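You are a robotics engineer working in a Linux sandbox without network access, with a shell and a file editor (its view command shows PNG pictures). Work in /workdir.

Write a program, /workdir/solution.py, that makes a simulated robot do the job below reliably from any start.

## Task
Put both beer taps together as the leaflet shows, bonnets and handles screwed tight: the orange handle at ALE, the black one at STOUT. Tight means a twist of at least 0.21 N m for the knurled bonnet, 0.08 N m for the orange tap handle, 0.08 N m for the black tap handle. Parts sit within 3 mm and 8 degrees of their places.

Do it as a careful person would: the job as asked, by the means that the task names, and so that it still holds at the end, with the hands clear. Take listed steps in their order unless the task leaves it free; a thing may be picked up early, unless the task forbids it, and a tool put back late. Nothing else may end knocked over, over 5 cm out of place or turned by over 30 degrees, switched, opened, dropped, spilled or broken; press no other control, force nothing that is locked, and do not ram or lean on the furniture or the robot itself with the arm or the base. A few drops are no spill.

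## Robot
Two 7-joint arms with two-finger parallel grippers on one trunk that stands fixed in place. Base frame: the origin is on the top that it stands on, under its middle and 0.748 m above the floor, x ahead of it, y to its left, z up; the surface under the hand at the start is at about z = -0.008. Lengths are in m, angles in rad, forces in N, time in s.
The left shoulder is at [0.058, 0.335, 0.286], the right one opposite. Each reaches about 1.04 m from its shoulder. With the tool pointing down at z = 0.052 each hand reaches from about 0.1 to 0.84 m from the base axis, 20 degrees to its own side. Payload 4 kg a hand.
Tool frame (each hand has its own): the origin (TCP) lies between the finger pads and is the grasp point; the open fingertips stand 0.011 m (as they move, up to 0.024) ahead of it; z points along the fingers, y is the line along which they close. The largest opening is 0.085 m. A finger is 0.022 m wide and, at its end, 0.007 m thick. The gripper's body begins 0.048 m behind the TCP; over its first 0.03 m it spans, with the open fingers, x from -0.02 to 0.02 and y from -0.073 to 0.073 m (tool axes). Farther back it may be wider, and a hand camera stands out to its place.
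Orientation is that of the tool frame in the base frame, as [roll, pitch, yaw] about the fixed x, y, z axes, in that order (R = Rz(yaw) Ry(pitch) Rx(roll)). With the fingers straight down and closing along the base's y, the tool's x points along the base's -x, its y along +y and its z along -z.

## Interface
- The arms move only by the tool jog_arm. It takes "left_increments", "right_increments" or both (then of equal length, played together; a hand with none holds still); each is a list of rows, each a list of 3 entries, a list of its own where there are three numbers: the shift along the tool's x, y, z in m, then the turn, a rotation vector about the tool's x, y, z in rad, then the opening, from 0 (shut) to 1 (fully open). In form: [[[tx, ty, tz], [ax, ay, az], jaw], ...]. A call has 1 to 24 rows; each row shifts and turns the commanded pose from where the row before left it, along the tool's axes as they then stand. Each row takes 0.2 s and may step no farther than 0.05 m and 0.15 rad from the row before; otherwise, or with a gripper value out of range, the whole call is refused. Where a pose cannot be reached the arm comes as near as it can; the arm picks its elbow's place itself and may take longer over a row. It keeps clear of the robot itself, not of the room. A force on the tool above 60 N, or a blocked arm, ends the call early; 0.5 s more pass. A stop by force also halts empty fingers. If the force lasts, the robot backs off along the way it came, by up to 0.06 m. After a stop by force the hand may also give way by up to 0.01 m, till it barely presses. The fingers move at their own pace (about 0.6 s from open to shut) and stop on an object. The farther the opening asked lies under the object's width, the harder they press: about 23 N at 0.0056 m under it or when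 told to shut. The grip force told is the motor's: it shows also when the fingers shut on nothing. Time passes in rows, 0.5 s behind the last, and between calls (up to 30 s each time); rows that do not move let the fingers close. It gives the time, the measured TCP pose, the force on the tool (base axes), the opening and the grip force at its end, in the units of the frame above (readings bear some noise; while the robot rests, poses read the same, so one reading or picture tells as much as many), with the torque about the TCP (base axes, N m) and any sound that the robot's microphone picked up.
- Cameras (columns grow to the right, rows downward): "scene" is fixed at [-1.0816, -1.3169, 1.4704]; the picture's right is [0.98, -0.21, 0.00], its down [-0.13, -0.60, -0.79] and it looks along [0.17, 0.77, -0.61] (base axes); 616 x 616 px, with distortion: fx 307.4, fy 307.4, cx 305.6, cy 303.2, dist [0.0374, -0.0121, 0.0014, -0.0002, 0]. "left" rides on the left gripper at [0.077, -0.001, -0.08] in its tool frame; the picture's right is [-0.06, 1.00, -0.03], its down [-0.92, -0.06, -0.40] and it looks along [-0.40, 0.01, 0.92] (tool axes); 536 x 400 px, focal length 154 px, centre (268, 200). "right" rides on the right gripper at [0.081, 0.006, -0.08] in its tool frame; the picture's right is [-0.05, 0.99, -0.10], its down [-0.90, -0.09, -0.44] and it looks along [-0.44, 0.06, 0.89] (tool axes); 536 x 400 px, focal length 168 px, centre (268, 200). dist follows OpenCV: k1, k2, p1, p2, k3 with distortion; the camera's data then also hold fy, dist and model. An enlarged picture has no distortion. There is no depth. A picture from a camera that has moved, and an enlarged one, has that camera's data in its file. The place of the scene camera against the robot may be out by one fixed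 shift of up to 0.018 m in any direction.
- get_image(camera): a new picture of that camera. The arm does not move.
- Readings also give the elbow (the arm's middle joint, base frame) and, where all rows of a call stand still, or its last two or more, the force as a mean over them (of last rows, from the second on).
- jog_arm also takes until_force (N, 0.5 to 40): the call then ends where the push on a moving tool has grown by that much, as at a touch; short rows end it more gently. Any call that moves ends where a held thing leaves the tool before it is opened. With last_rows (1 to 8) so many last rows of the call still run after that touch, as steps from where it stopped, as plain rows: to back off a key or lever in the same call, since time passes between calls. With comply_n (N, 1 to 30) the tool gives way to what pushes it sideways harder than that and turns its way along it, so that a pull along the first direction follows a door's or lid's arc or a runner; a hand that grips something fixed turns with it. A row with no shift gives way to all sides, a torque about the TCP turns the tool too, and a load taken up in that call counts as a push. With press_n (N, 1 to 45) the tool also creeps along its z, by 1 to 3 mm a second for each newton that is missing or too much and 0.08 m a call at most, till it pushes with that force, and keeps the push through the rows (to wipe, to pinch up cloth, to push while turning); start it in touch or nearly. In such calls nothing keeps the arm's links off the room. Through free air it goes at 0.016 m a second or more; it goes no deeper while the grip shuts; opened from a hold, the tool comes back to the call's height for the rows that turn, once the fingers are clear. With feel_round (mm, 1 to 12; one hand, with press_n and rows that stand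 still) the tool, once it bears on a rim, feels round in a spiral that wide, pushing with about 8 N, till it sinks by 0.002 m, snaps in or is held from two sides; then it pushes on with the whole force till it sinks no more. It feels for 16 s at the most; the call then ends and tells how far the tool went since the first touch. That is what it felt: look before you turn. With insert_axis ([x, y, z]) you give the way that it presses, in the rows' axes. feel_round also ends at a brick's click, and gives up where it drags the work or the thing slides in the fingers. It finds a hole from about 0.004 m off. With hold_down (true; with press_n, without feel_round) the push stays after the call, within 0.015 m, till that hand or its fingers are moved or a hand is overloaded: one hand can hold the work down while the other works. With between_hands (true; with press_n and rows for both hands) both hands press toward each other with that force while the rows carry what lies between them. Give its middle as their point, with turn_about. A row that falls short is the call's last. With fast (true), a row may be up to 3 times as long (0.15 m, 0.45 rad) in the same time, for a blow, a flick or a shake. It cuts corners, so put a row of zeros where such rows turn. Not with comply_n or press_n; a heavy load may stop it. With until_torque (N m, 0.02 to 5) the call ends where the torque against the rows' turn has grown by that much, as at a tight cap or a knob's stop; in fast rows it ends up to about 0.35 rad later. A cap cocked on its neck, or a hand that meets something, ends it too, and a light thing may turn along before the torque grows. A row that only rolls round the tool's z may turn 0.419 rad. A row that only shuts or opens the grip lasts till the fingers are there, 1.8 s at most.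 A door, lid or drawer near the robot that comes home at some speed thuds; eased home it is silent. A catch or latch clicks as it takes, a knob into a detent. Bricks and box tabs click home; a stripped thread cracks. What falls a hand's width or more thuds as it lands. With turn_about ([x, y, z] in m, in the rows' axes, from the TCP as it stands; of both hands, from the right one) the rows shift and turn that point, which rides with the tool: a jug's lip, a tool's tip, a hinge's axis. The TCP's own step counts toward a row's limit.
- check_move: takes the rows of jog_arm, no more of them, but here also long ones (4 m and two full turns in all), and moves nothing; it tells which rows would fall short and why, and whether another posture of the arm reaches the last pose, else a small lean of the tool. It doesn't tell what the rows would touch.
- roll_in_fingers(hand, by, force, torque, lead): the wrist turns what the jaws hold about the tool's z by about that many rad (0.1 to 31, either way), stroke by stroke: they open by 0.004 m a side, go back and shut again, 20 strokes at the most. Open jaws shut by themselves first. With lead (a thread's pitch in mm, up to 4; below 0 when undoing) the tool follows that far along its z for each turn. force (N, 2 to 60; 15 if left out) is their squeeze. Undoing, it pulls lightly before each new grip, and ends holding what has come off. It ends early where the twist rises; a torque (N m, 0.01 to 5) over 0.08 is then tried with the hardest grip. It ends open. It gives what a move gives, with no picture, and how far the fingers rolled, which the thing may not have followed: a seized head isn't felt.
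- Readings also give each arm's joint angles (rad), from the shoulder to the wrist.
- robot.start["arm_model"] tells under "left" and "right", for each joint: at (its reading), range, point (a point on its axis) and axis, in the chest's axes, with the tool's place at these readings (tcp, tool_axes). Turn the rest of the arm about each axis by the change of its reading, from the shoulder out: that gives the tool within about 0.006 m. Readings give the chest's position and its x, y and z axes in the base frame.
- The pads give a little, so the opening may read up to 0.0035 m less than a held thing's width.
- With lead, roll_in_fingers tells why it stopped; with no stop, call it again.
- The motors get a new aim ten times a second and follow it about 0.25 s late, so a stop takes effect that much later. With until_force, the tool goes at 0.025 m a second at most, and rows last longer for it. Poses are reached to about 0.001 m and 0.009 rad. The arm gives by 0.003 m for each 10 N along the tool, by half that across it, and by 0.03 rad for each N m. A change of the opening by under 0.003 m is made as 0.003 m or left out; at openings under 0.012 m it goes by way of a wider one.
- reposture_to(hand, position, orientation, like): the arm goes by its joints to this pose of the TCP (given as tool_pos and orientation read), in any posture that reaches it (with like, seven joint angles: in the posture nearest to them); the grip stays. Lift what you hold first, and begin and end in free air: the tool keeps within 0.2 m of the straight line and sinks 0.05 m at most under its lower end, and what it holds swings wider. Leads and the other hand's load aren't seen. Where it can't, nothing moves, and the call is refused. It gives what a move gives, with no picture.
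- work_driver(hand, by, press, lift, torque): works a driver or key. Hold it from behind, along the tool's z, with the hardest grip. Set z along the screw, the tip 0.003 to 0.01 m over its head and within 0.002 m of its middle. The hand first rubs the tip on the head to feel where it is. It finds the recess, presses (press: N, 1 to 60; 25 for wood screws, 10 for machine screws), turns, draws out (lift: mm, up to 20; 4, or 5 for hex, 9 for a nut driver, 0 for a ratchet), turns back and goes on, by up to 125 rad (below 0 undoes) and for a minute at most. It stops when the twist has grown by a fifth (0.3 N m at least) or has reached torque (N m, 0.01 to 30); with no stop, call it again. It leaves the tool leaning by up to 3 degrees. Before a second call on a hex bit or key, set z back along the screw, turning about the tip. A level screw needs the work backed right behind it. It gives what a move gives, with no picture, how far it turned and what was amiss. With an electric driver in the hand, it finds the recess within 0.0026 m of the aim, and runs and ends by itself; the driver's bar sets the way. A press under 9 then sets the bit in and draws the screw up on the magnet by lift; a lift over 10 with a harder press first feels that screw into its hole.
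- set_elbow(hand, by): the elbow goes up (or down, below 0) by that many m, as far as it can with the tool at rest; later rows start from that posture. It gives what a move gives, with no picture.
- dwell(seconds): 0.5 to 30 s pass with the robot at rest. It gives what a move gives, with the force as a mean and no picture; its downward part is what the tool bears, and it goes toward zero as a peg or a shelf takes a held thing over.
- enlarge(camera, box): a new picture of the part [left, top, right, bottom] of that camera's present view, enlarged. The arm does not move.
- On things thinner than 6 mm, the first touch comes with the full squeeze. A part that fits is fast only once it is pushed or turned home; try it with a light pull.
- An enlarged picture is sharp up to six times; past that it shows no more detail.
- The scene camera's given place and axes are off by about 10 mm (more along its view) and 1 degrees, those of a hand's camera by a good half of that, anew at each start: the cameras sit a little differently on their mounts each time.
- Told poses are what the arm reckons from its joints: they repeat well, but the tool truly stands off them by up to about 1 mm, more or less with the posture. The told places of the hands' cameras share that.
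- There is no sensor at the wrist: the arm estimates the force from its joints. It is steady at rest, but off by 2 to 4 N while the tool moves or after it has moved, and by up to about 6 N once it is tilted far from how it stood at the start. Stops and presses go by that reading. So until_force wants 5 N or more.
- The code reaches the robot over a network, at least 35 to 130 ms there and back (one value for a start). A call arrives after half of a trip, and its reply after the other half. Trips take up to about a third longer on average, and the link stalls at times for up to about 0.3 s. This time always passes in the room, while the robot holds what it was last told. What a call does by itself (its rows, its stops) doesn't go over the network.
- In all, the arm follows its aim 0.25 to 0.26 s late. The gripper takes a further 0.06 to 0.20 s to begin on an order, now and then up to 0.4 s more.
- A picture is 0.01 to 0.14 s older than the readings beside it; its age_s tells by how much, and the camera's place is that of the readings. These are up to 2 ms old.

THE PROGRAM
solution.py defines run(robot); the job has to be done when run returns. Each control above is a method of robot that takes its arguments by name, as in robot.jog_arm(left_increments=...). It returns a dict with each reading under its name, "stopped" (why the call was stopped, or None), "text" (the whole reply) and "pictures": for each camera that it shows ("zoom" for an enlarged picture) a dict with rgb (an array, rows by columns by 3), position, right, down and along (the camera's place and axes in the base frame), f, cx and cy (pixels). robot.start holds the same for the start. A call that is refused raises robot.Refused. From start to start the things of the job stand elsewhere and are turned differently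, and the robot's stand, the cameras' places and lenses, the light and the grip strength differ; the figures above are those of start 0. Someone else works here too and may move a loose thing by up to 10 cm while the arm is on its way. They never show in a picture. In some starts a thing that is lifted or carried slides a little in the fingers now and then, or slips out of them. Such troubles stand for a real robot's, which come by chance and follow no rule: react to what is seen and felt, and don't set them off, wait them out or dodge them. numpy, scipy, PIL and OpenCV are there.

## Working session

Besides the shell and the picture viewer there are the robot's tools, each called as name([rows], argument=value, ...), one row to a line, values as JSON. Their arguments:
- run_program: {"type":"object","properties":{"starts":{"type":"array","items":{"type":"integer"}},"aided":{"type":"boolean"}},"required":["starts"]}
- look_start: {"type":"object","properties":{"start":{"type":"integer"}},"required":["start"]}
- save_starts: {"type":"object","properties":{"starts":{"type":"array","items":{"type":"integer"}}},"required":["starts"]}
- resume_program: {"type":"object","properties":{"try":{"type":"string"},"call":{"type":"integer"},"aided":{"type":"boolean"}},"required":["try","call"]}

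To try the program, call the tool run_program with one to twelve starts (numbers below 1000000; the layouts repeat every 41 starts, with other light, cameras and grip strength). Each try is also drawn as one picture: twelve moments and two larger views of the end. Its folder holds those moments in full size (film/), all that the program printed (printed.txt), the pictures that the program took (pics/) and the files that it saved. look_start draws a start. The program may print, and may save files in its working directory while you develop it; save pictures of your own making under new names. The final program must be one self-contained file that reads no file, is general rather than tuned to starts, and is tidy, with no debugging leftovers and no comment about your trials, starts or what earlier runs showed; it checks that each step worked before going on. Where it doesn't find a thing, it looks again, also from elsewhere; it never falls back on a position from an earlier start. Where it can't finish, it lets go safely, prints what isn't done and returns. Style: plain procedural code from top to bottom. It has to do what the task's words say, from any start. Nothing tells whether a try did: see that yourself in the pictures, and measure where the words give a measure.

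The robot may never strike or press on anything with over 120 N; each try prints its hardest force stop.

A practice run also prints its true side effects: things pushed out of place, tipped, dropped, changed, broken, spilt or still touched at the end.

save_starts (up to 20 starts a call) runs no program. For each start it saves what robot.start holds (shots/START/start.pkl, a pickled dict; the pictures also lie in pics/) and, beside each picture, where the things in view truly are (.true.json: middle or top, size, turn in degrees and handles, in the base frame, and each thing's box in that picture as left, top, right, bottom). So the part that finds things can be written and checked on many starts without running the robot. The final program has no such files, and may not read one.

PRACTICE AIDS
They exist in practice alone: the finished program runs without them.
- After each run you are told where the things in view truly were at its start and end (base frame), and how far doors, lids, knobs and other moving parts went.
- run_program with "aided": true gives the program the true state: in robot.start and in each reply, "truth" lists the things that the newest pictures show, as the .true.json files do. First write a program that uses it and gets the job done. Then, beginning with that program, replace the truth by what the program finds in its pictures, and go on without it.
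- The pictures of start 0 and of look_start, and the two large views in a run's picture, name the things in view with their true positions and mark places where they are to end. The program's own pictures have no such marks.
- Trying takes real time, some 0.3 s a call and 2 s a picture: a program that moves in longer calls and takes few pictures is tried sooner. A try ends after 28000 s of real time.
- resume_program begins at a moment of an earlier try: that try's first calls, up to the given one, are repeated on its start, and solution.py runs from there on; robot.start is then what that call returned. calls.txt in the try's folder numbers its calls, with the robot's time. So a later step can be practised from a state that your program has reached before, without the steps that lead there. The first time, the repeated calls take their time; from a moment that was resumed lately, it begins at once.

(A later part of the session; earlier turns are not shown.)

```bash
cd /workdir && cat src/d_vision.py src/e_look.py src/f_find.py
```

```text
# ---------------------------------------------------------------- fitting outlines

def camera_pose(picture):
    return picture["position"], np.column_stack([picture[k] for k in ("right", "down", "along")])


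def make_view(picture, lens, blockers):
    """A picture, the tool pose it was taken from, and the solids in its way."""
    image = cv2.GaussianBlur(np.sqrt(picture["rgb"].astype(np.float32) + 8), (0, 0), 0.7)
    view = Record(rgb=picture["rgb"], f=picture["f"], lens=lens, blockers=blockers,
                  centre=np.array([picture["cx"], picture["cy"]]) - 0.5,
                  tool=compose(camera_pose(picture), invert(lens.told)), image=image)
    view.grain = float(np.median(length(cv2.Sobel(image, -1, 1, 0, scale=0.125)))) + 0.01
    return view


def eye_of(view):
    return compose(view.tool, view.lens.pose)


def project(view, points):
    eye, axes = eye_of(view)
    local = (points - eye) @ axes
    return local[..., :2] / np.maximum(local[..., 2:], MM) * view.f + view.centre


def in_picture(view, pixels, border=2):
    height, width = view.image.shape[:2]
    u, v = pixels[..., 0], pixels[..., 1]
    return (u > border) & (v > border) & (u < width - 1 - border) & (v < height - 1 - border)


def sample(image, pixels):
    pixels = np.clip(pixels, -1, 9999).astype(np.float32)
    return cv2.remap(image, pixels, None, cv2.INTER_LINEAR, borderMode=cv2.BORDER_REPLICATE)


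def edges_near(view, thing, reach, solids):
    """Looks for edges across a thing's outline, up to reach m to each side of it."""
    eye = eye_of(view)[0]
    place, axes = thing.pose
    points, tangents = outline(thing.kind, axes.T @ (eye - place) / thing.size)
    points, tangents = place + points @ axes.T * thing.size, tangents @ axes.T
    pixels = project(view, points)
    seen = in_picture(view, pixels)
    if seen.sum() >= 8:
        seen[seen] = ~hidden(solids + view.blockers, eye, points[seen])
    if seen.sum() < 8:
        return None
    points, pixels = points[seen], pixels[seen]
    along = unit(project(view, points + 1e-5 * tangents[seen]) - pixels)
    across = along[:, ::-1] * [1, -1]
    span = int(np.clip(reach * view.f / length(place - eye), 2, 60)) + 2
    steps = np.arange(-span, span + 0.25, 0.5)
    line = pixels[:, None] + steps[:, None] * across[:, None]
    before, on, after = (sample(view.image, line + k * along[:, None]) for k in (-1.5, 0, 1.5))
    profile = (before + on + after) / 3
    rise = length(profile[:, 2:] - profile[:, :-2])
    slant = length(after - before)[:, 2:-2] / 3
    left, peak, right = rise[:, :-2], rise[:, 1:-1], rise[:, 2:]
    strength = peak ** 2 / (peak ** 2 + 8 * slant ** 2 + (2 * view.grain) ** 2)
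    strength *= (peak > left) & (peak >= right) & (peak > 0.35 * cv2.dilate(peak, np.ones((1, 13))))
    if thing.kind == "label":
        strength *= np.sum(profile[:, 3:-1] - profile[:, 1:-3], axis=2) < 0
    offset = steps[2:-2] + 0.25 * (right - left) / np.maximum(2 * peak - left - right, 1e-6)
    best = np.argsort(-strength, axis=1)[:, :5]
    return Record(view=view, points=points, pixels=pixels, across=across, share=seen.mean(),
                  offset=np.take_along_axis(offset, best, 1), seen=seen,
                  strength=np.take_along_axis(strength, best, 1),
                  zoom=view.f / length(place - eye))


def pull(edges, spread):
    """How far, in pixels, and how firmly the edges draw each outline point."""
    spread = max(spread * edges.zoom, 0.7)
    weight = edges.strength ** 2 * np.exp(-0.5 * np.minimum(edges.offset / spread, 30) ** 2)
    offset = np.sum(weight * edges.offset, axis=1) / (weight.sum(axis=1) + 1e-9)
    return offset, weight.max(axis=1)


def pixel_slope(edges):
    """Pixels across the outline for each m that its points move."""
    eye, axes = eye_of(edges.view)
    local = (edges.points - eye) @ axes
    depth = local[:, 2:]
    lean = np.sum(edges.across * local[:, :2], axis=1, keepdims=True) / depth
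    return np.hstack([edges.across, -lean]) * (edges.view.f / depth) @ axes.T


def fit(thing, views, reach, freedom, solids=(), axes=BASE[1]):
    """Moves a thing's outline onto the edges in the views and gives the fitted copy.

    freedom tells how far its place (3), turn (3) and size (1) may be out, in these axes;
    each picture may shift a little too. The copy's score tells what share of its outline
    lies on an edge, and seen in how many views.
    """
    thing = Record(**vars(thing))
    views = [Record(**vars(view)) for view in views if edges_near(view, thing, 0, list(solids))]
    freedom = np.concatenate([freedom, np.repeat([0.0015 * view.f for view in views], 2)]) + 1e-9
    total = np.zeros(len(freedom))
    spreads = [reach * 0.6 ** k for k in range(1, 12) if reach * 0.6 ** k > 0.15 * MM]
    for spread in spreads[:1] + spreads + [0.15 * MM] * 2:
        found = {k: edges_near(view, thing, 2.5 * spread, list(solids)) for k, view in enumerate(views)}
        found = {k: edges for k, edges in found.items() if edges}
        normal, drive = np.diag(freedom ** -2), -total / freedom ** 2
        for k, edges in found.items():
            offset, weight = pull(edges, spread)
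            slope, arm = pixel_slope(edges) @ axes, (edges.points - thing.pose[0]) @ axes
            rows = np.column_stack([slope, np.cross(arm, slope), np.sum(arm * slope, axis=1),
                                    np.kron(np.arange(len(views)) == k, edges.across)])
            weight = weight / max(spread * edges.zoom, 0.7) ** 2
            normal += rows.T @ (rows * weight[:, None])
            drive += rows.T @ (weight * offset)
        step = np.linalg.solve(normal, drive)
        total += step
        thing.pose = thing.pose[0] + axes @ step[:3], turn(axes @ step[3:6]) @ thing.pose[1]
        thing.size *= 1 + step[6]
        for view, shift in zip(views, step[7:].reshape(-1, 2)):
            view.centre = view.centre + shift
    strain = length((total / freedom)[7:].reshape(-1, 2))
    thing.seen = sum(edges.share for edges in found.values())
    thing.score = sum(np.sqrt(pull(edges, 0.25 * MM)[1]).mean() * edges.share / (1 + (strain[k] / 9) ** 2)
                      for k, edges in found.items()) / (thing.seen + 0.1)
    return thing


def best_of(things):
    return max(things, key=lambda thing: thing.score)


def calibrate(lens, sightings):
    """Corrects a camera's place on its hand from (view, label fitted in it) pairs.

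    Gives the label as that hand sees it.
    """
    first = sightings[0][1]
    marks = np.array([(0, 58, 0), (0, -58, 0)])
    seen = [project(view, label.pose[0] + marks @ label.pose[1].T * label.size)
            for view, label in sightings]
    doubt = np.array([5 * MM] * 3 + [0.01] * 3 + [0.02] * 3 + [0.1, 0.05])

    def apply(unknown):
        change = unknown * doubt
        lens.pose = compose(lens.told, (change[:3], turn(change[3:6])))
        heading = np.arctan2(first.pose[1][1, 0], first.pose[1][0, 0]) + change[9]
        return Record(kind="label", pose=(first.pose[0] + change[6:9], turn(heading * Z)),
                      size=first.size * (1 + change[10]))

    def misfit(unknown):
        label = apply(unknown)
        points = label.pose[0] + marks @ label.pose[1].T * label.size
        gaps = [(project(view, points) - pixels).ravel() / view.f / 0.002
                for (view, _), pixels in zip(sightings, seen)]
        return np.concatenate(gaps + [0.5 * unknown])

    best = least_squares(misfit, np.zeros(11), method="lm")
    label, misfits = apply(best.x), np.abs(best.fun[:-11]).reshape(len(sightings), -1).mean(axis=1)
    label.misfit = misfits.max()
    if label.misfit > 1 and len(sightings) > 5:
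        return calibrate(lens, [pair for k, pair in enumerate(sightings) if k != misfits.argmax()])
    return label


# ---------------------------------------------------------------- taking pictures

def view_of(job, arm, picture):
    fingers = finger_boxes(finger_gap(job, arm) - 1.6 * MM) + HAND_BOXES[:1]
    blockers = [box(tool_pose(job, arm), *corners) for corners in fingers]
    return make_view(picture, arm.lens, blockers + arm_solids(job, job.arms[OTHER[arm.hand]]))


def snap(job, arm):
    return view_of(job, arm, job.robot.get_image(camera=arm.hand)["pictures"][arm.hand])


def snap_window(job, arm, middle, share):
    """An enlarged view of this share of the picture's width, about a pixel."""
    half = arm.lens.frame * share / 2
    middle = np.clip(middle, half, arm.lens.frame - half)
    window = [int(round(edge)) for edge in (*(middle - half), *(middle + half))]
    return view_of(job, arm, job.robot.enlarge(camera=arm.hand, box=window)["pictures"]["zoom"])


def whole_view(arm, pose):
    return Record(tool=pose, lens=arm.lens, f=arm.lens.f, centre=arm.lens.frame / 2)


def snap_at(job, arm, thing, margin=0.01):
    """An enlarged view of where a thing is thought to be."""
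    view = whole_view(arm, tool_pose(job, arm))
    place, axes = thing.pose
    points = outline(thing.kind, axes.T @ (eye_of(view)[0] - place) / thing.size)[0]
    points = place + points @ axes.T * thing.size
    pixels = project(view, (points[:, None] + margin * np.array([X, -X, Y, -Y])).reshape(-1, 3))
    share = np.clip((np.ptp(pixels, axis=0) / arm.lens.frame).max(), 1 / 6, 0.9)
    return snap_window(job, arm, (pixels.min(axis=0) + pixels.max(axis=0)) / 2, share)


def snap_around(job, arm, place):
    """Four enlarged views that meet at a place."""
    middle = project(whole_view(arm, tool_pose(job, arm)), place)
    return [snap_window(job, arm, middle + 0.155 * arm.lens.frame * (u, v), 1 / 3)
            for u in (-1, 1) for v in (-1, 1)]


def go_look(job, arm, target, far, steep, roll=None, lean=0.0, after=(), thing=None):
    """Takes a camera to about this far from a target, with a free line of sight.

    It looks about steep rad off the vertical, and from another side than the views after
    which it comes.
    """
    across = unit(np.cross(Z, target - shoulder(arm.hand)))
    sights = np.array([Z] + [turn(bearing * Z) @ turn(slope * Y) @ Z for slope in (0.2, 0.4, 0.6, 0.8)
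                             for bearing in np.arange(12) * np.pi / 6])
    turns = np.array([turn(tilt * across) @ turn(yaw * Z) @ DOWN
                      for tilt in (0, -0.4, 0.4, 0.75) for yaw in np.arange(18) * np.pi / 9])
    sight, axes = np.tile(sights, (len(turns), 1)), np.repeat(turns, len(sights), axis=0)
    ray = np.einsum("ni,nij->nj", -sight, axes)
    usable = (ray[:, 0] > -0.4) & (ray[:, 0] < 0.15) & (np.abs(ray[:, 1]) < 0.45)
    rim, others = target + circle(0.012, 0, 6)[0], scenery(job, thing)
    blocked = np.tile([hidden(others, target + far * s, rim).mean() for s in sights], len(turns))
    solids = obstacles(job, arm)
    for extra in (0, 0.07, 0.16):
        places = target + (far + extra) * sight - axes @ arm.lens.pose[0]
        rolls = posture(arm.hand, places, axes)[0][:, 6]
        cost = 4 * np.abs(angle(sight, Z) - steep) + 12 * blocked
        cost += (12 if lean else 3) * angle(axes[..., 2], -turn(lean * across) @ Z)
        cost += length(places - arm.aim[0])
        cost += 0.3 * np.abs(rolls - wrist_roll(job, arm)) if roll is None else 3 * np.abs(rolls - roll)
        for view in after:
            cost += 8 * np.maximum(0.7 - angle(sight, eye_of(view)[0] - target), 0)
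        order = np.flatnonzero(usable & (slack(arm.hand, places, axes) > 0.1))
        order = order[np.argsort(cost[order])][:200]
        order = order[clearance(arm.hand, solids, places[order], axes[order], arm.gap, arm.load) > 0.018]
        if any(travel(job, arm, (places[k], axes[k])) for k in order[:30:6]):
            return True
    return False


def close_views(job, arm, thing, steep, margin=0.012):
    """Enlarged views of a thing from two sides."""
    views = []
    for _ in range(2):
        if go_look(job, arm, thing.pose[0], 0.21, steep, after=views, thing=thing):
            views.append(snap_at(job, arm, thing, margin))
    return views


# ---------------------------------------------------------------- searching

PLAN = 768
LEAST_SCORE = {"lever": 0.45, "washer": 0.55, "bonnet": 0.45, "collar": 0.55,
               "orange handle": 0.42, "black handle": 0.42}


def plan_of(views, solids):
    """The edges in views from one eye, laid on the table at 1 mm a cell.

    Each cell holds its edge's doubled direction as a complex number no longer than 1.
    """
    eye = eye_of(views[0])[0]
    ticks = (np.arange(PLAN) - (PLAN - 1) / 2) * MM
    points = eye * [1, 1, 0] + ticks[None, :, None] * X + ticks[:, None, None] * Y
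    field, shows = np.zeros((PLAN, PLAN), np.complex64), np.zeros((PLAN, PLAN), np.float32)
    for view in views:
        pixels = project(view, points)
        image, inside = sample(view.image, pixels), in_picture(view, pixels, 1)
        rise = cv2.Sobel(image, -1, 1, 0, scale=0.125) + 1j * cv2.Sobel(image, -1, 0, 1, scale=0.125)
        rise = np.sum(rise[inside] ** 2, axis=1)
        field[inside], shows[inside] = rise / (np.abs(rise) + (3 * view.grain) ** 2), 1
    probes = points[3::6, 3::6].reshape(-1, 3)
    free = ~hidden(solids + views[0].blockers, eye, probes + 0.02 / eye[2] * (eye - probes))
    shows *= np.kron(free.reshape(PLAN // 6, -1), np.ones((6, 6)))
    return Record(eye=eye, field=field, shows=shows)


def agreement(plans, thing, headings, cell):
    """For each cell of each plan: how well both halves of an outline suit it, and at what heading."""
    cells = PLAN // cell
    fields = fft2([plan.field.reshape(cells, cell, cells, cell).mean(axis=(1, 3)) for plan in plans])
    waves = np.fft.fftfreq(cells).astype(np.float32)
    fields *= np.exp(-8 * (waves ** 2 + waves[:, None] ** 2))
    axes, height = thing.pose[1], np.mean([plan.eye[2] for plan in plans])
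    points, tangents = (part @ axes.T @ [1, 1j, 0] for part in outline(thing.kind, axes.T @ [1, 2, 2000]))
    points *= thing.size * height / (height - face_height(thing) - 5 * MM) / MM / cell
    best, best_heading = np.zeros((2, *fields.shape), np.float32)
    for heading in headings:
        spots, stamps = points * np.exp(1j * heading), np.zeros((2, cells, cells), np.complex64)
        np.add.at(stamps, tuple(np.rint([points.real > 0, spots.imag, spots.real]).astype(int)),
                  -2 * (tangents * np.exp(1j * heading)) ** 2 / len(points))
        score = np.minimum(*(ifft2(fields * np.conj(half)).real for half in fft2(stamps)))
        best_heading[score > best] = heading
        best = np.maximum(best, score)
    return np.stack([best, best_heading, [plan.shows[::cell, ::cell] for plan in plans]], axis=-1)


def face_height(thing):
    """The height of the outline that a thing shows from above."""
    place, axes = thing.pose
    return place[2] + np.median(outline(thing.kind, axes.T @ [1, 2, 2000])[0] @ axes[2]) * thing.size


def matches(plans, thing, headings, lifts, cell, count):
    """The poses, lifted and turned, in which a thing's outline suits all the plans best."""
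    eyes = np.array([plan.eye[:2] for plan in plans])
    corner, step = eyes.min(axis=0) - 0.36, cell * MM
    shape = tuple(int(n) for n in (np.ptp(eyes, axis=0) + 0.72) / step)
    maps = agreement(plans, thing, headings, cell)
    best = np.zeros((3, *shape[::-1]), np.float32)
    for lift in lifts:
        total, seen, top, heading = np.zeros((4, *shape[::-1]), np.float32)
        for plan, one in zip(plans, maps):
            grown = plan.eye[2] / (plan.eye[2] - face_height(thing) - lift)
            start = (corner - plan.eye[:2]) * grown / step + (len(one) - 1) / 2
            score, turned, shows = cv2.split(cv2.warpAffine(
                one, np.column_stack([grown * np.eye(2), start]), shape, flags=cv2.WARP_INVERSE_MAP))
            score *= shows
            heading, top = np.where(score > top, turned, heading), np.maximum(score, top)
            total, seen = total + score, seen + shows
        total /= seen + 0.5
        best = np.where(total > best[0], [total, heading, np.full_like(total, lift)], best)
    rows, columns = np.nonzero((best[0] > 0.05) & (best[0] == cv2.dilate(best[0], np.ones((15, 15)))))
    found = []
    for k in np.argsort(-best[0, rows, columns])[:count]:
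        score, heading, lift = best[:, rows[k], columns[k]]
        place = np.array([*(corner + step * np.array([columns[k], rows[k]])), thing.pose[0][2] + lift])
        found.append(placed(thing, (place, turn(heading * Z) @ thing.pose[1])))
    return found


def warmth(thing, marks, views, solids):
    """How much more red than blue a thing shows at some marks, glints aside."""
    points, found = thing.pose[0] + marks @ thing.pose[1].T * thing.size, [0.0]
    for view in views:
        pixels = project(view, points)
        red, green, blue = sample(view.rgb, pixels[None])[0].T + 1.0
        shows = in_picture(view, pixels) & ~hidden(solids + view.blockers, eye_of(view)[0], points)
        found += list(((red - blue) / (red + blue))[shows & (green < 235)])
    return np.median(found)


def colours_suit(job, part, views):
    """Whether a part shows brass, orange, or neither, where it should."""
    def warm(radius, heights):
        return warmth(part, np.vstack([circle(radius, z, 8)[0] for z in heights]), views, scenery(job))

    if part.kind in HANDLES:
        orange = warm(5, range(-25, 40, 8)) > 0.48
        return orange == (part.kind == "orange handle") and warm(5, (-46, -42)) > 0.42
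    if part.kind == "lever":
        return warm(2, range(-12, 28, 5)) > 0.42
    brass = warm(7, [HALF_HEIGHT[part.kind] * part.pose[1][2, 2]]) > 0.3
    return part.kind == "bonnet" or brass == (part.kind == "collar")


def is_lying(part):
    return abs(part.pose[1][2, 2]) < 0.7


def variants(part):
    """Other readings of the same edges: leaning, higher or lower, rolled or upside down."""
    place, axes = part.pose
    if is_lying(part):
        changes = [(lift, tilt, 0) for lift in (-0.007, 0, 0.008) for tilt in (0, -0.25, 0.25) if lift or tilt]
        changes += [(0, 0, spin) for spin in (0.8, 1.6, 2.4) if part.kind == "lever"]
        return [placed(part, (place + lift * Z, turn(tilt * np.cross(Z, axes[:, 2])) @ axes @ turn(spin * Z)))
                for lift, tilt, spin in changes]
    foot = HALF_HEIGHT[part.kind] * part.size * Z
    leans = turn((0.1 if part.kind == "lever" else 0.25) * np.array([X, -X, Y, -Y]))
    poses = [(place - foot + lean @ foot, lean @ axes) for lean in leans]
    return [placed(part, pose) for pose in poses + [(place, axes @ turn(np.pi * X))] * (part.kind == "bonnet")]


def has_room(job, part, solids):
    """Whether a part could lie there without sinking into something."""
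    middles, radius = spine(part)
    if part.kind in BOARD_SEAT and not is_lying(part):
        return distance(solids, part.pose[0]) > -0.008
    return distance(solids + [slab(job.table)], middles).min() > 0.5 * radius - 2.5 * MM


def fit_part(job, part, views):
    """The part fitted where it lies. Its score is 0 if it hardly shows or has no room there."""
    def fitted(guess):
        found = fit(guess, views, reach, freedom, solids)
        found.score *= found.seen > 0.8 and has_room(job, found, solids)
        return found

    solids = scenery(job, part)
    reach = max(3, is_lying(part) * HALF_HEIGHT[part.kind] / 5.8) * MM
    freedom = [0.006, 0.006, 0.006, *(0.2 * (1 - part.pose[1][:, 2] ** 2)), 0]
    best = fitted(part)
    for least in (0, 0.25):
        if least <= best.score < 0.55:
            best = best_of([best] + [fitted(guess) for guess in variants(best if least else part)
                                     if has_room(job, guess, solids)])
    return best


def resting_poses(job, kind):
    """The ways in which a kind of part can rest on the table, each with the headings to try."""
    half, radius = HALF_HEIGHT[kind], RADIUS[kind]
    if kind in HANDLES or kind == "lever":
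        ways = [(1.55, 0.9 * radius, np.arange(0, 2 * np.pi, 0.09))]
    else:
        ways = [(tilt, half, [0]) for tilt in ((0, np.pi) if kind == "bonnet" else (0,))]
        ways.append((np.pi / 2, radius, np.arange(0, 2 * np.pi, 0.2)))
    return [(Record(kind=kind, size=job.size, pose=((job.table + height * job.size) * Z, turn(tilt * X))),
             headings) for tilt, height, headings in ways]


def find_boards(job, plans, views):
    """Puts the drying boards that show on the map, with the levers and washers on them."""
    lying = Record(kind="board", size=job.size, pose=((job.table + BOARD * job.size) * Z, np.eye(3)))
    seats = []
    for guess in matches(plans, lying, np.arange(0, np.pi, 0.05), [0], 3, 4):
        board = fit(guess, views, 0.004, [0.004, 0.004, 0.0005, 0, 0, 0.05, 0], job.fixed)
        if board.score < 0.65 or board.seen < 1:
            continue
        known = [thing for thing in job.things
                 if thing.kind == "board" and length(thing.pose[0] - board.pose[0]) < 0.115]
        ways = []
        for half in (0, np.pi):
            way = placed(board, (board.pose[0], board.pose[1] @ turn(half * Z)))
            way.seats = [Record(kind=kind, size=job.size,
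                                pose=compose(way.pose, (seat * job.size, turn(np.pi / 2 * Z))))
                         for kind, seat in BOARD_SEAT.items()]
            way.score = sum(fit_part(job, seat, views).score for seat in way.seats)
            way.score += sum(0.5 * thing.pose[1][:, 0] @ way.pose[1][:, 0] for thing in known)
            ways.append(way)
        job.things = [thing for thing in job.things if not among(thing, known)] + [best_of(ways)]
        seats += best_of(ways).seats
    return seats


def loose_parts(job, kinds=SECTION):
    fitted = [part for tap in job.taps for part in tap.parts.values()]
    return [thing for thing in job.things if thing.kind in kinds and not among(thing, fitted)]


def forget(job, gone):
    job.things = [thing for thing in job.things if thing is not gone]


def is_taken(job, part):
    return any(length(thing.pose[0] - part.pose[0]) < 0.008 for thing in job.things if thing.kind in SECTION)


def missing(job, kind):
    return (1 if kind in HANDLES else 2) - sum(thing.kind == kind for thing in job.things)


def add_parts(job, found, share):
    """Puts the best of some fitted parts on the map, if they reach this share of the least score."""
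    for part in sorted(found, key=lambda part: -part.score / LEAST_SCORE[part.kind]):
        if (part.score > share * LEAST_SCORE[part.kind] and missing(job, part.kind) > 0
                and not is_taken(job, part) and has_room(job, part, scenery(job))):
            job.things.append(part)


def find_parts(job, stations):
    """Takes parts that have gone off the map, and puts the missing ones on it where they show."""
    plans = [plan_of(views, job.fixed) for views in stations]
    views = sum(stations, [])
    seats = find_boards(job, plans, views)
    for part in loose_parts(job):
        again = fit_part(job, part, views)
        if again.seen > 1.5 and again.score < LEAST_SCORE[part.kind]:
            forget(job, part)
    found = []
    for kind in (*HANDLES, "lever", "washer", "collar", "bonnet"):
        for way in [None] + resting_poses(job, kind):
            if missing(job, kind) > 0:
                guesses = matches(plans, *way, np.arange(0, 0.024, 0.003), 2, 24) if way else seats
                guesses = [guess for guess in guesses if guess.kind == kind and not is_taken(job, guess)]
                guesses.sort(key=lambda guess: not colours_suit(job, guess, views))
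                for some in (guesses[:3], guesses[3:7]):
                    fits = [fit_part(job, guess, views) for guess in some if missing(job, kind) > 0]
                    found += [part for part in fits if colours_suit(job, part, views)]
                    add_parts(job, found, 1)
    add_parts(job, [part for part in found
                    if all(length(part.pose[0] - place) > 0.012 for place in job.empty_places)], 0.75)
```

```bash
cd /workdir && cat src/g_scene.py src/h_grip.py
```

```text
# ---------------------------------------------------------------- getting to know the bench

def find_label(views):
    """The label, if it shows, with its x axis toward the stand's back plate."""
    label = Record(kind="label", size=MM, pose=BASE)
    guesses = matches([plan_of(views, [])], label, np.arange(0, np.pi, 0.04), [0], 3, 6)
    label = best_of([fit(guess, views, 0.008, [0.01, 0.01, 0, 0, 0, 0.1, 0.06]) for guess in guesses])
    if label.score < 0.66 or label.seen < 0.7:
        return None
    stands = [Record(kind="stand", size=label.size, pose=(label.pose[0], label.pose[1] @ turn(half * Z)))
              for half in (0, np.pi)]
    stand = best_of([fit(stand, views, 0.006, [0.003, 0.003, 0.003, 0, 0, 0.01, 0.01]) for stand in stands])
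    return Record(kind="label", size=label.size, pose=(label.pose[0], stand.pose[1]))


def find_leaflet(stand, views):
    """The leaflet: a light sheet that leans somewhere behind the stand."""
    points = outline("leaflet", Z)[0][::5] * MM
    inward = 0.03 * unit(points.mean(axis=0) - points)
    ahead, aside = np.meshgrid(np.arange(0.15, 0.55, 0.0125), np.arange(-0.4, 0.4, 0.02))
    places = stand.pose[0] + (ahead.reshape(-1, 1) * X + aside.reshape(-1, 1) * Y
                              - PLATE * MM * Z) @ stand.pose[1].T
    guesses = []
    for heading in np.arange(-0.6, 0.61, 0.06):
        axes, score = stand.pose[1] @ turn(heading * Z), 0
        for view in views:
            pixels = [project(view, places[:, None] + (points + way) @ axes.T) for way in (inward, -inward)]
            inner, outer = (sample(view.image, some).min(axis=2) for some in pixels)
            shows = in_picture(view, pixels[0]) & in_picture(view, pixels[1])
            score += np.mean(np.tanh((inner - outer - 1) / 2) * shows, axis=1)
        guesses.append(Record(kind="leaflet", size=MM, pose=(places[score.argmax()], axes), score=score.max()))
    guesses.sort(key=lambda guess: -guess.score)
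    return best_of([fit(guess, views, 0.03, [0.02, 0.02, 0, 0, 0, 0.1, 0.06]) for guess in guesses[:4]])


def wall_behind(stand, leaflet):
    """Where the wall may begin: behind both the leaflet and the robot's shoulders."""
    ahead = unit(stand.pose[1][:, 0] + leaflet.pose[1][:, 0])
    begins = max(leaflet.pose[0] @ ahead + 0.09, *(shoulder(hand) @ ahead + 0.12 for hand in HANDS))
    return box((begins * ahead, swing(X, ahead)), (0, -1500, -100), (300, 1500, 1500))


def calibrate_camera(job, arm, label):
    """Looks at the label with the hand turned six ways, to learn how the camera sits."""
    views = []
    for _ in range(3):
        rolls = np.linspace(2.4, -2.4, 6) * np.copysign(1, wrist_roll(job, arm))
        for roll, lean, far in zip(rolls, (0.4, -0.4) * 3, (0.26, 0.38, 0.26) * 2):
            if go_look(job, arm, label.pose[0], far, 0.4, roll, lean, views[-2:]):
                views.append(snap_at(job, arm, label, 0.03))
        seen = label
        for offsets in ((-0.014, 0, 0.014), (0,)):
            guesses = [placed(seen, shifted(seen.pose, seen.pose[1] @ [x, y, 0]))
                       for x in offsets for y in offsets]
            rough = [best_of(fit(guess, [view], 0.008, [0.01, 0.01, 0.01, 0, 0, 0.05, 0]) for guess in guesses)
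                     for view in views]
            sightings = [(view, fit(guess, [view], 0.002, [0.01, 0.01, 0.01, 0.02, 0.02, 0.1, 0]))
                         for view, guess in zip(views, rough)]
            sightings = [(view, found) for view, found in sightings if found.score > 0.72]
            if len(sightings) > 2:
                seen = calibrate(arm.lens, sightings)
        if len(sightings) > 4 and seen.misfit < 1.5:
            return seen
    return None


def survey(job, arm, shift=0.0):
    """Views from three stations over an arm's half of the bench."""
    places = [job.stand.pose[0] + job.stand.pose[1] @ [x + shift, y * (1 + 3 * shift) + shift, 0]
              for x in (-0.02, 0.2) for y in (-0.32, 0, 0.32)]
    places.sort(key=lambda place: SIDE[arm.hand] * place[1])
    return [snap_around(job, arm, place) for place in places[3:] if go_look(job, arm, place, 0.41, 0)]


def find_stand(job, arm):
    """Looks over the bench from high up till the label shows, and finds the leaflet behind it."""
    wides = list(job.first_views)
    for x, y in ((0.2, 0), (0.4, 0.1), (0.17, 0.17), (0.17, -0.17), (0.42, -0.15), (0.42, 0.35)):
        place = np.array([x, y, 0])
        if go_look(job, arm, place, 0.44, 0, roll=2.2):
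            wides.append(snap(job, arm))
            label = find_label(snap_around(job, arm, place))
            if label:
                return label, find_leaflet(label, wides)
    return None, None


def map_stand(job, labels, leaflet):
    """Puts the stand on the map, midway between the sightings of its label."""
    place, job.size = np.mean([label.pose[0] for label in labels], axis=0), np.mean([label.size for label in labels])
    job.stand = Record(kind="stand", pose=(place, labels[-1].pose[1]), size=job.size)
    job.table = place[2] - PLATE * job.size
    job.fixed = ROBOT_BODY + solids_of(job.stand) + solids_of(leaflet)


def learn_bench(job):
    """Finds the stand, calibrates both hand cameras and puts the parts on the map."""
    job.keep_out = [slab(0.3), box(BASE, (600, -900, 0), (900, 900, 900))]
    for arm in job.arms.values():
        move(job, arm, shifted(arm.aim, max(0.39 - arm.aim[0][2], 0) * Z))
    first = job.arms["left"]
    use(job, first)
    travel(job, first, ready_pose(first))
    reposture(job, first, ready_pose(first))
    label, leaflet = find_stand(job, first)
    if not label:
        return False
    map_stand(job, [label], leaflet)
    job.keep_out = [slab(0.12), wall_behind(label, leaflet)]
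    stations, labels = [], []
    for arm in job.arms.values():
        use(job, arm)
        label = calibrate_camera(job, arm, label)
        if not label:
            return False
        labels.append(label)
        map_stand(job, labels, leaflet)
        stations += survey(job, arm)
    job.keep_out[0] = slab(job.table)
    job.keep_out += solids_of(placed(leaflet, compose(leaflet.pose, (0.012 * (Z - X), BASE[1]))))
    ale, stout = sorted(NECKS, key=lambda neck: -warmth(
        label, rectangle(-10, 10, -35, 35, 0)[0] + neck[1] * Y, sum(stations, []), []))
    job.taps = [Record(name=name, handle=handle, parts={}, jammed=False, kind="neck", size=job.size,
                       pose=compose(job.stand.pose, (neck * job.size, BASE[1])))
                for name, handle, neck in zip(("ALE", "STOUT"), HANDLES, (ale, stout))]
    find_parts(job, stations)
    return True


def look_near(job, arm, place):
    """Brings the map up to date around a place."""
    place = place * [1, 1, 0] + job.table * Z
    stations = []
    for _ in range(3):
        if go_look(job, arm, place, 0.34, 0.35, after=[views[0] for views in stations]):
            stations.append(snap_around(job, arm, place))
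    if stations:
        find_parts(job, stations)


def look_everywhere(job, shift):
    stations = []
    for arm in sorted(job.arms.values(), key=lambda arm: arm.parked):
        use(job, arm)
        stations += survey(job, arm, shift)
    if stations:
        find_parts(job, stations)


# ---------------------------------------------------------------- taking hold

# Where a part can be held, best first: the height on its axis, its width there and how far
# the fingertips reach past that spot (mm), and the fingers' angle to the axis (degrees).
HANDLE_HOLDS = [(36, 26.5, 12, 0), (-12, 20.5, 7, 90), (0, 22.5, 7, 90), (-28, 19, 7, 90), (-42, 19, 7, 90)]
HOLDS = {
    "lever": [(12, 7.8, 8, 0), (25, 7.8, 5, 0), (7, 7.8, 3.5, 90), (-11.5, 13.6, 5, 90)],
    "washer": [(0, 19.7, 3, 0), (0, 19.7, 3, 180)],
    "bonnet": [(0, 29.2, 4, 0), (0, 29.2, 4, 180)],
    "collar": [(0, 18.1, 3.4, 0), (0, 18.1, 3.4, 180)],
    "orange handle": HANDLE_HOLDS,
    "black handle": HANDLE_HOLDS,
}

# How high the middle of a part stands over the tap's neck once it is home, in mm.
HOME = {"lever": 3.7, "washer": 2.5, "bonnet": 0.8, "collar": 12.9, "orange handle": 72.5, "black handle": 72.5}
APPROACH = 0.055


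def grips(part, pointing):
    """Ways to hold a part with the tool pointing about this way, each with a way to draw back."""
    place, axis = part.pose[0], part.pose[1][:, 2]
    level = unit(np.cross(Z + 1e-6 * X, axis))
    frame = np.column_stack([np.cross(level, axis), level, axis])
    found = []
    for tilt, spin in product(range(-165, 181, 15), range(0, 360, 15)):
        axes = frame @ turn(np.radians(spin) * Z) @ DOWN @ turn(np.radians(tilt) * Y)
        lean = angle(axes[:, 2], pointing)
        ways = [-axes[:, 2], -pointing] if lean > 0.1 and part.kind not in BOARD_SEAT else [-pointing]
        for rank, (at, width, depth, meeting) in enumerate(HOLDS[part.kind]):
            askew = abs(abs(tilt) - meeting)
            if lean > 0.85 or askew > (0 if part.kind in HANDLES and not meeting else 45):
                continue
            ring = part.kind in ("washer", "bonnet", "collar")
            asides, shares = ((0, -7, 7), (1, 0.65, 0.3, 0)) if ring else ((0,), (1, 0.7, 0.4))
            for aside, share in product(asides, shares):
                spot = np.array([aside * MM, 0, fingertip(width * part.size) - share * depth * part.size])
                pose = place + at * part.size * axis - axes @ spot, axes
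                cost = 0.3 * rank + askew / 20 + 2 * lean + abs(aside) / 8 + 2 * (1 - share)
                found += [Record(pose=pose, width=width * part.size, gap=width * part.size + play * MM,
                                 way=way, cost=cost + (14 - play) / 10) for way in ways for play in (14, 7)]
    return found


def as_load(part, pose):
    """A part in the axes of the tool that holds it; a plain ring has its top toward the hand."""
    place, axes = compose(invert(pose), part.pose)
    if part.kind in ("washer", "collar") and axes[2, 2] > 0:
        axes = axes @ turn(np.pi * X)
    return placed(part, (place, axes))


def heading_over(job, arm, tap, load):
    """The axes in which a hand can bring its load down on a tap; None if it can't."""
    if angle(load.pose[1][:, 2], -Z) > (0.2 if load.kind in HANDLES else 0.85):
        return None
    headings = tap.pose[1] @ turn(np.radians(range(0, 360, 180 if load.kind == "lever" else 10))[:, None] * Z)
    place = tap.pose[0] + (HOME[load.kind] + 6) * job.size * Z
    places, axes = stacked([compose((place, heading), invert(load.pose)) for heading in headings])
    spare = np.minimum(slack(arm.hand, places, axes), slack(arm.hand, places + 0.07 * Z, axes))
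    room = clearance(arm.hand, scenery(job) + job.keep_out, places, axes, 0.04)
    rolls = posture(arm.hand, places, axes)[0][:, 6]
    wanted = -2.6 if load.kind in TIGHT else np.clip(wrist_roll(job, arm), -1.5, 1.5)
    cost = np.where((spare > 0.08) & (room > 2 * MM), np.abs(rolls - wanted) - 400 * np.minimum(room, 0.006), 99)
    return headings[cost.argmin()] if cost.min() < 99 else None


def free_grips(job, arm, part, pointing, solids):
    """The grips on a part that an arm can reach and that leave room for its hand, cheapest first."""
    options = grips(part, pointing)
    if not options:
        return
    places, axes = stacked([grip.pose for grip in options])
    hovers = places + APPROACH * np.array([grip.way for grip in options])
    spare = np.minimum(slack(arm.hand, places, axes), slack(arm.hand, hovers, axes))
    costs = np.array([grip.cost for grip in options]) + 3 * np.maximum(0.25 - spare, 0)
    costs += 0.02 * np.abs(posture(arm.hand, places, axes)[0][:, 6])
    for hand, (place, turned) in job.failed_grips:
        alike = np.sum(axes * turned, axis=(1, 2)) > 2.7
        costs += (hand == arm.hand) * (length(places - place) < 0.04) * (0.7 + 1.5 * alike)
    order = [k for k in np.argsort(costs, kind="stable") if spare[k] > 0.06]
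    for first in range(0, len(order), 120):
        some, room = order[first:first + 120], {}
        for gap in {options[k].gap for k in some}:
            same = [k for k in some if options[k].gap == gap]
            room.update(zip(same, clearance(arm.hand, solids, places[same], axes[same], gap)))
        yield from (Record(**{**vars(options[k]), "cost": costs[k]}) for k in some if room[k] > 0.7 * MM)


def best_grip(job, arm, part, tap=None, pointing=-Z):
    """The surest grip with a clear way to it; with a tap, one in which the part can go on that tap."""
    solids = scenery(job, part) + job.keep_out
    if job.arms[OTHER[arm.hand]].load:
        solids = obstacles(job, arm)
    backs = np.array([0.004, 0.012, 0.024, 0.038, APPROACH])[:, None]
    best = None
    for grip in free_grips(job, arm, part, pointing, solids):
        if best and grip.cost >= best.cost:
            break
        place, axes = grip.pose
        steps = np.vstack([backs * grip.way, APPROACH * grip.way + backs[2::2] * Z])
        room = clearance(arm.hand, solids, place + steps, np.array([axes] * len(steps)), grip.gap).min()
        if (room < MM or distance(job.fixed, part.pose[0] + steps[1:]).min() < 5 * MM
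                or clearance(arm.hand, solids, *stacked([grip.pose]), grip.width + 1.5 * MM) < 0.7 * MM):
            continue
        eye = place + APPROACH * grip.way + axes @ arm.lens.pose[0]
        grip.cost += 0.5 * max(4.5 - room / MM, 0) + 0.5 * hidden(solids, eye, part.pose[0][None])[0]
        if (not best or grip.cost < best.cost) and (
                not tap or heading_over(job, arm, tap, as_load(part, grip.pose)) is not None):
            best = grip
    return best


def still_holds(job, arm):
    if arm.load and finger_gap(job, arm) < arm.load.width - 4.5 * MM:
        arm.load = None
    return bool(arm.load)


def fit_load(part, view):
    """A held part fitted in its hand's view. It is taken to have slid or tipped only if that is plain."""
    place, axes = view.tool
    pad = place + 0.018 * axes[:, 2]
    changes = [(0, -slide * Z, 3 * slide) for slide in np.arange(0, min(HALF_HEIGHT[part.kind] + 6, 28), 3) * MM]
    changes += [(tilt, aside * MM * axes[:, 0], 0.02 + 0.3 * abs(tilt) + 0.01 * abs(aside))
                for tilt in (0, 0.15, -0.15, 0.3, -0.3) for aside in (0, 3, -3, 7, -7)]
    fits = []
    for tilt, shift, doubt in changes:
        swung = turn(tilt * axes[:, 1])
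        guess = placed(part, (pad + swung @ (part.pose[0] - pad) + shift, swung @ part.pose[1]))
        found = fit(guess, [view], 0.002, [0.001, 0.001, 0.0006, 0.01, 0.05, 0.05, 0.004], axes=axes)
        if not fits and found.score > 0.6 and length(found.pose[0] - part.pose[0]) < MM:
            return found
        fits.append((found.score - doubt - 12 * length(found.pose[0] - guess.pose[0]), found))
    return max(fits, key=lambda pair: pair[0])[1]


def see_load(job, arm, view):
    """Measures how a part sits in the fingers. False if it doesn't show there."""
    found = fit_load(carried(job, arm), view)
    if found.score < 0.34:
        return False
    arm.load.pose = compose(invert(tool_pose(job, arm)), found.pose)
    return True


def grasp(job, arm, part, grip):
    """Goes over a part, checks that it is still there, and shuts the fingers on it."""
    arm.gap = grip.gap
    hover = shifted(grip.pose, APPROACH * grip.way)
    job.failed_grips.append((arm.hand, grip.pose))
    if not travel(job, arm, hover, [grip.pose]):
        return False
    found = fit(part, [snap_at(job, arm, part)], 0.003, [0.003, 0.003, 0, 0.01, 0.01, 0.03, 0],
                obstacles(job, arm, part), grip.pose[1])
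    if found.seen < 0.4:
        found = part
    elif found.score < 0.65 * LEAST_SCORE[part.kind]:
        return False
    goal = shifted(grip.pose, found.pose[0] - part.pose[0])
    settle(job, arm, goal, until_force=8)
    if length(tool_pose(job, arm)[0] - goal[0]) < 2.5 * MM:
        set_gap(job, arm, 0)
        if -4.5 * MM < finger_gap(job, arm) - grip.width < 3 * MM:
            load = as_load(found, tool_pose(job, arm))
            place, axes = load.pose
            load.pose = place * [1, 0, 1], swing(axes[:, 2], unit(axes[:, 2] * [1, 0, 1])) @ axes
            load.width, arm.load = finger_gap(job, arm), load
            job.failed_grips.pop()
            return True
        set_gap(job, arm, grip.gap)
    move(job, arm, hover, 0.015)
    return False


def pick(job, arm, part, grip):
    if not grasp(job, arm, part, grip):
        return False
    forget(job, part)
    move(job, arm, shifted(arm.aim, APPROACH * grip.way), 0.007)
    return still_holds(job, arm) and see_load(job, arm, snap_at(job, arm, carried(job, arm)))


def let_go(job, arm, way=Z):
    """Opens the fingers and draws the hand back."""
    arm.load = None
    set_gap(job, arm, finger_gap(job, arm) + 0.012)
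    move(job, arm, shifted(arm.aim, 0.06 * way), 0.015)


def lay_down(job, arm):
    """Sets a hand's load on a free spot of the table, between the things that stand on it."""
    anchors = np.array([thing.pose[0] for thing in job.things + [job.stand]] + [shoulder(hand) for hand in HANDS])
    spots = np.vstack([anchors + share * (anchor - anchors) for anchor in anchors for share in (0.25, 0.5)])
    spots[:, 2] = job.table + 0.01
    roll = np.clip(wrist_roll(job, arm), -2, 2)
    axes = rolled(arm.hand, spots, np.tile(-Z, (len(spots), 1)), roll)
    cost = length(spots - arm.aim[0]) - 20 * distance(scenery(job), spots, 0.09)
    cost += 9 * (slack(arm.hand, spots, axes) < 0.15)
    hang = arm.load.pose[0][2] + HALF_HEIGHT[arm.load.kind] * job.size * abs(arm.load.pose[1][2, 2])
    for k in np.argsort(cost)[:40:4]:
        if travel(job, arm, (spots[k] + (hang + 0.03) * Z, axes[k])) or not still_holds(job, arm):
            break
    if still_holds(job, arm):
        move(job, arm, shifted(arm.aim, (job.table + hang - arm.aim[0][2]) * Z), 0.003, until_force=6)
    let_go(job, arm)


def hand_over(job, giver, tap):
    """Passes a part to the other hand, which takes it by its top."""
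    taker = job.arms[OTHER[giver.hand]]
    axis = turn(SIDE[giver.hand] * angle(giver.load.pose[1][:, 2], -Z) / 2 * X) @ Z
    for spot in np.array([(0.33, 0, 0.38), (0.3, 0, 0.46), (0.36, 0, 0.52)]):
        poses = [compose((spot, swing(Z, axis) @ turn(spin * Z)), invert(giver.load.pose))
                 for spin in np.arange(36) * np.pi / 18]
        pose = min(poses, key=lambda pose: angle(pose[1][:, 2], axis * [1, 1, -1])
                   - 3 * min(slack(giver.hand, *pose), 0.2) + 0.05 * abs(posture(giver.hand, *pose)[0][6]))
        if not still_holds(job, giver):
            return False
        use(job, giver)
        if not travel(job, giver, pose) or not see_load(job, giver, snap_at(job, giver, carried(job, giver))):
            continue
        part = carried(job, giver)
        grip = best_grip(job, taker, part, tap, -axis)
        if grip:
            wake(job, taker)
            if grasp(job, taker, part, grip):
                let_go(job, giver, -giver.aim[1][:, 2])
                use(job, taker)
                return still_holds(job, taker)
    return False


def tidy_up(job, arm):
    """After a mishap: puts down what is still in a hand and looks what lies where."""
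    for holder in job.arms.values():
        if still_holds(job, holder):
            arm = holder
            use(job, arm)
            lay_down(job, arm)
    place = arm.aim[0]
    use(job, arm)
    look_near(job, arm, place)


def plan_pick(job, parts, tap):
    """The cheapest choice of part, arm and grip; None if there is no grip on any of the parts."""
    plans = []
    for part, arm in product(parts, job.arms.values()):
        passed_on = part.kind in (*HANDLES, "lever") and is_lying(part)
        passed_on |= part.kind == "bonnet" and part.pose[1][2, 2] < -0.7
        grip = best_grip(job, arm, part, None if passed_on else tap)
        if grip:
            far = length(part.pose[0] - shoulder(arm.hand))
            plans.append(Record(part=part, arm=arm, grip=grip, passed_on=passed_on,
                                cost=grip.cost + 0.3 * arm.parked + 8 * max(far - 0.55, 0)))
    return min(plans, key=lambda plan: plan.cost, default=None)


def inspect(job, arm, part):
    """Measures a part closely. If it is gone, looks for it round about."""
    found = fit_part(job, part, close_views(job, arm, part, 0.45))
    if found.score < 0.8 * LEAST_SCORE[part.kind]:
        forget(job, part)
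        job.empty_places.append(part.pose[0])
        look_near(job, arm, part.pose[0])
        return False
    place, axes = found.pose
    upright = np.sign(axes[2, 2]) * Z
    part.pose = place, swing(axes[:, 2], upright) @ axes if angle(axes[:, 2], upright) < 0.04 else axes
    return True


def take(job, parts, tap):
    """Picks up one of some parts after a close look. Gives the arm that holds it, if any."""
    plan = plan_pick(job, parts, tap)
    if not plan:
        return None
    use(job, plan.arm)
    plan = inspect(job, plan.arm, plan.part) and plan_pick(job, [plan.part], tap)
    if not plan:
        return None
    use(job, plan.arm)
    if pick(job, plan.arm, plan.part, plan.grip):
        if not (tap and plan.passed_on):
            return plan.arm
        if hand_over(job, plan.arm, tap):
            return job.arms[OTHER[plan.arm.hand]]
    if not among(plan.part, job.things):
        tidy_up(job, plan.arm)
    return None


def drags(job, part):
    """Ways to drag a part toward open room under the shut fingertips, best first: (arm, pose, way in, shift)."""
    solids, axis = scenery(job, part), part.pose[1][:, 2]
    if part.kind in (*HANDLES, "lever"):
        at, width, _, _ = np.array(HOLDS[part.kind][2]) * part.size
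        top, body = part.pose[0] + at * axis + width / 2 * Z, spine(part)[0] - MM * Z
    else:
        top = part.pose[0] + (RADIUS if is_lying(part) else HALF_HEIGHT)[part.kind] * part.size * Z
        body = part.pose[0] + circle(0.8 * RADIUS[part.kind] * part.size, 0, 8)[0] @ part.pose[1].T * [1, 1, 0]
    shifts = np.vstack([circle(far, 0, 12)[0] for far in (0.03, 0.06)])
    steps = np.linspace(0, 1, 6)[1:, None]
    least = min(distance(solids, body).min() - 0.3 * MM, 0.5 * MM)
    shifts = [shift for shift in shifts if distance(solids, body[:, None] + steps * shift).min() > least]
    column = top + np.array([0.01, 0.04, 0.07])[:, None] * Z
    shifts.sort(key=lambda shift: 0.2 * length(top + shift - job.stand.pose[0])
                - distance(solids + job.keep_out[1:], column + shift, 0.1).sum()
                - 2 * distance(solids, body + shift, 0.02).min())
    axes = np.array([turn(lean * way) @ turn(spin * Z) @ DOWN for lean in (0, 0.25, 0.5, 0.75, 1)
                     for way in circle(1, 0, 12 if lean else 1)[0] for spin in np.arange(12) * np.pi / 6])
    tips = np.clip(-8 * axes[:, 2], -1, 1) * [0.01, 0.006, 0] + fingertip(0) * Z
    places = top - np.einsum("nij,nj->ni", axes, tips)
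    arms = sorted(job.arms.values(), key=lambda arm: length(top - shoulder(arm.hand)))
    for shift, arm, upright in product(shifts[:12], arms, (True, False)):
        ways = np.tile(Z, (len(axes), 1)) if upright else -axes[..., 2]
        free = np.arange(len(axes))
        for offset in [0 * ways] + [step * by for step in steps for by in (APPROACH * ways, shift + 0 * ways)]:
            moved = places[free] + offset[free], axes[free]
            if len(free):
                free = free[(slack(arm.hand, *moved) > 0.08)
                            & (clearance(arm.hand, solids + job.keep_out, *moved, 0) > 1.5 * MM)]
        yield from ((arm, (places[k], axes[k]), ways[k], shift) for k in free[:1])


def drag_out(job, part, attempt):
    """Drags a part that can't be gripped where it lies into the open. False if there is no way to."""
    for arm, pose, way, shift in islice(drags(job, part), attempt % 3, 8):
        use(job, arm)
        arm.gap = 0
        if travel(job, arm, shifted(pose, APPROACH * way), [pose, shifted(pose, shift)]):
            if not move(job, arm, shifted(pose, 0.005 * way), 0.008, until_force=8):
                move(job, arm, shifted(pose, -0.004 * Z), 0.001, until_force=6)
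                move(job, arm, shifted(arm.aim, shift), 0.005, until_force=20)
            move(job, arm, shifted(arm.aim, 0.025 * way), 0.008)
            look_near(job, arm, part.pose[0] + shift)
            return True
    return False


def set_aside(job, parts):
    """Moves the first of some parts that can be gripped, and looks at the spot it has left."""
    for part in parts:
        arm = take(job, [part], None)
        if arm:
            tidy_up(job, arm)
            look_near(job, arm, part.pose[0])
            return True
    return False


def free_up(job, part, attempt):
    """Makes room round a part that can't be gripped as it should: moves it, or what lies next to it."""
    arm = min(job.arms.values(), key=lambda arm: abs(length(part.pose[0] - shoulder(arm.hand)) - 0.35))
    use(job, arm)
    if inspect(job, arm, part) and (plan_pick(job, [part], None) or not drag_out(job, part, attempt)):
        apart = [(distance(solids_of(other), part.pose[0], 0.06), other) for other in loose_parts(job)]
        set_aside(job, [other for far, other in sorted(apart, key=lambda pair: pair[0]) if far < 0.06])


def fetch(job, tap, kind, attempt):
    """Gets a part into a hand that can fit it on a tap. Gives that arm, if any."""
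    if not loose_parts(job, [kind]):
        look_everywhere(job, (0.05, -0.05, 0.0)[attempt % 3])
    for handle in HANDLES:
        if attempt and not loose_parts(job, [kind]) and handle not in job.looked_under:
            if set_aside(job, loose_parts(job, [handle])):
                job.looked_under.append(handle)
    parts = loose_parts(job, [kind])
    if parts and not plan_pick(job, parts, tap):
        free_up(job, parts[attempt % len(parts)], attempt)
    return take(job, loose_parts(job, [kind]), tap)
```

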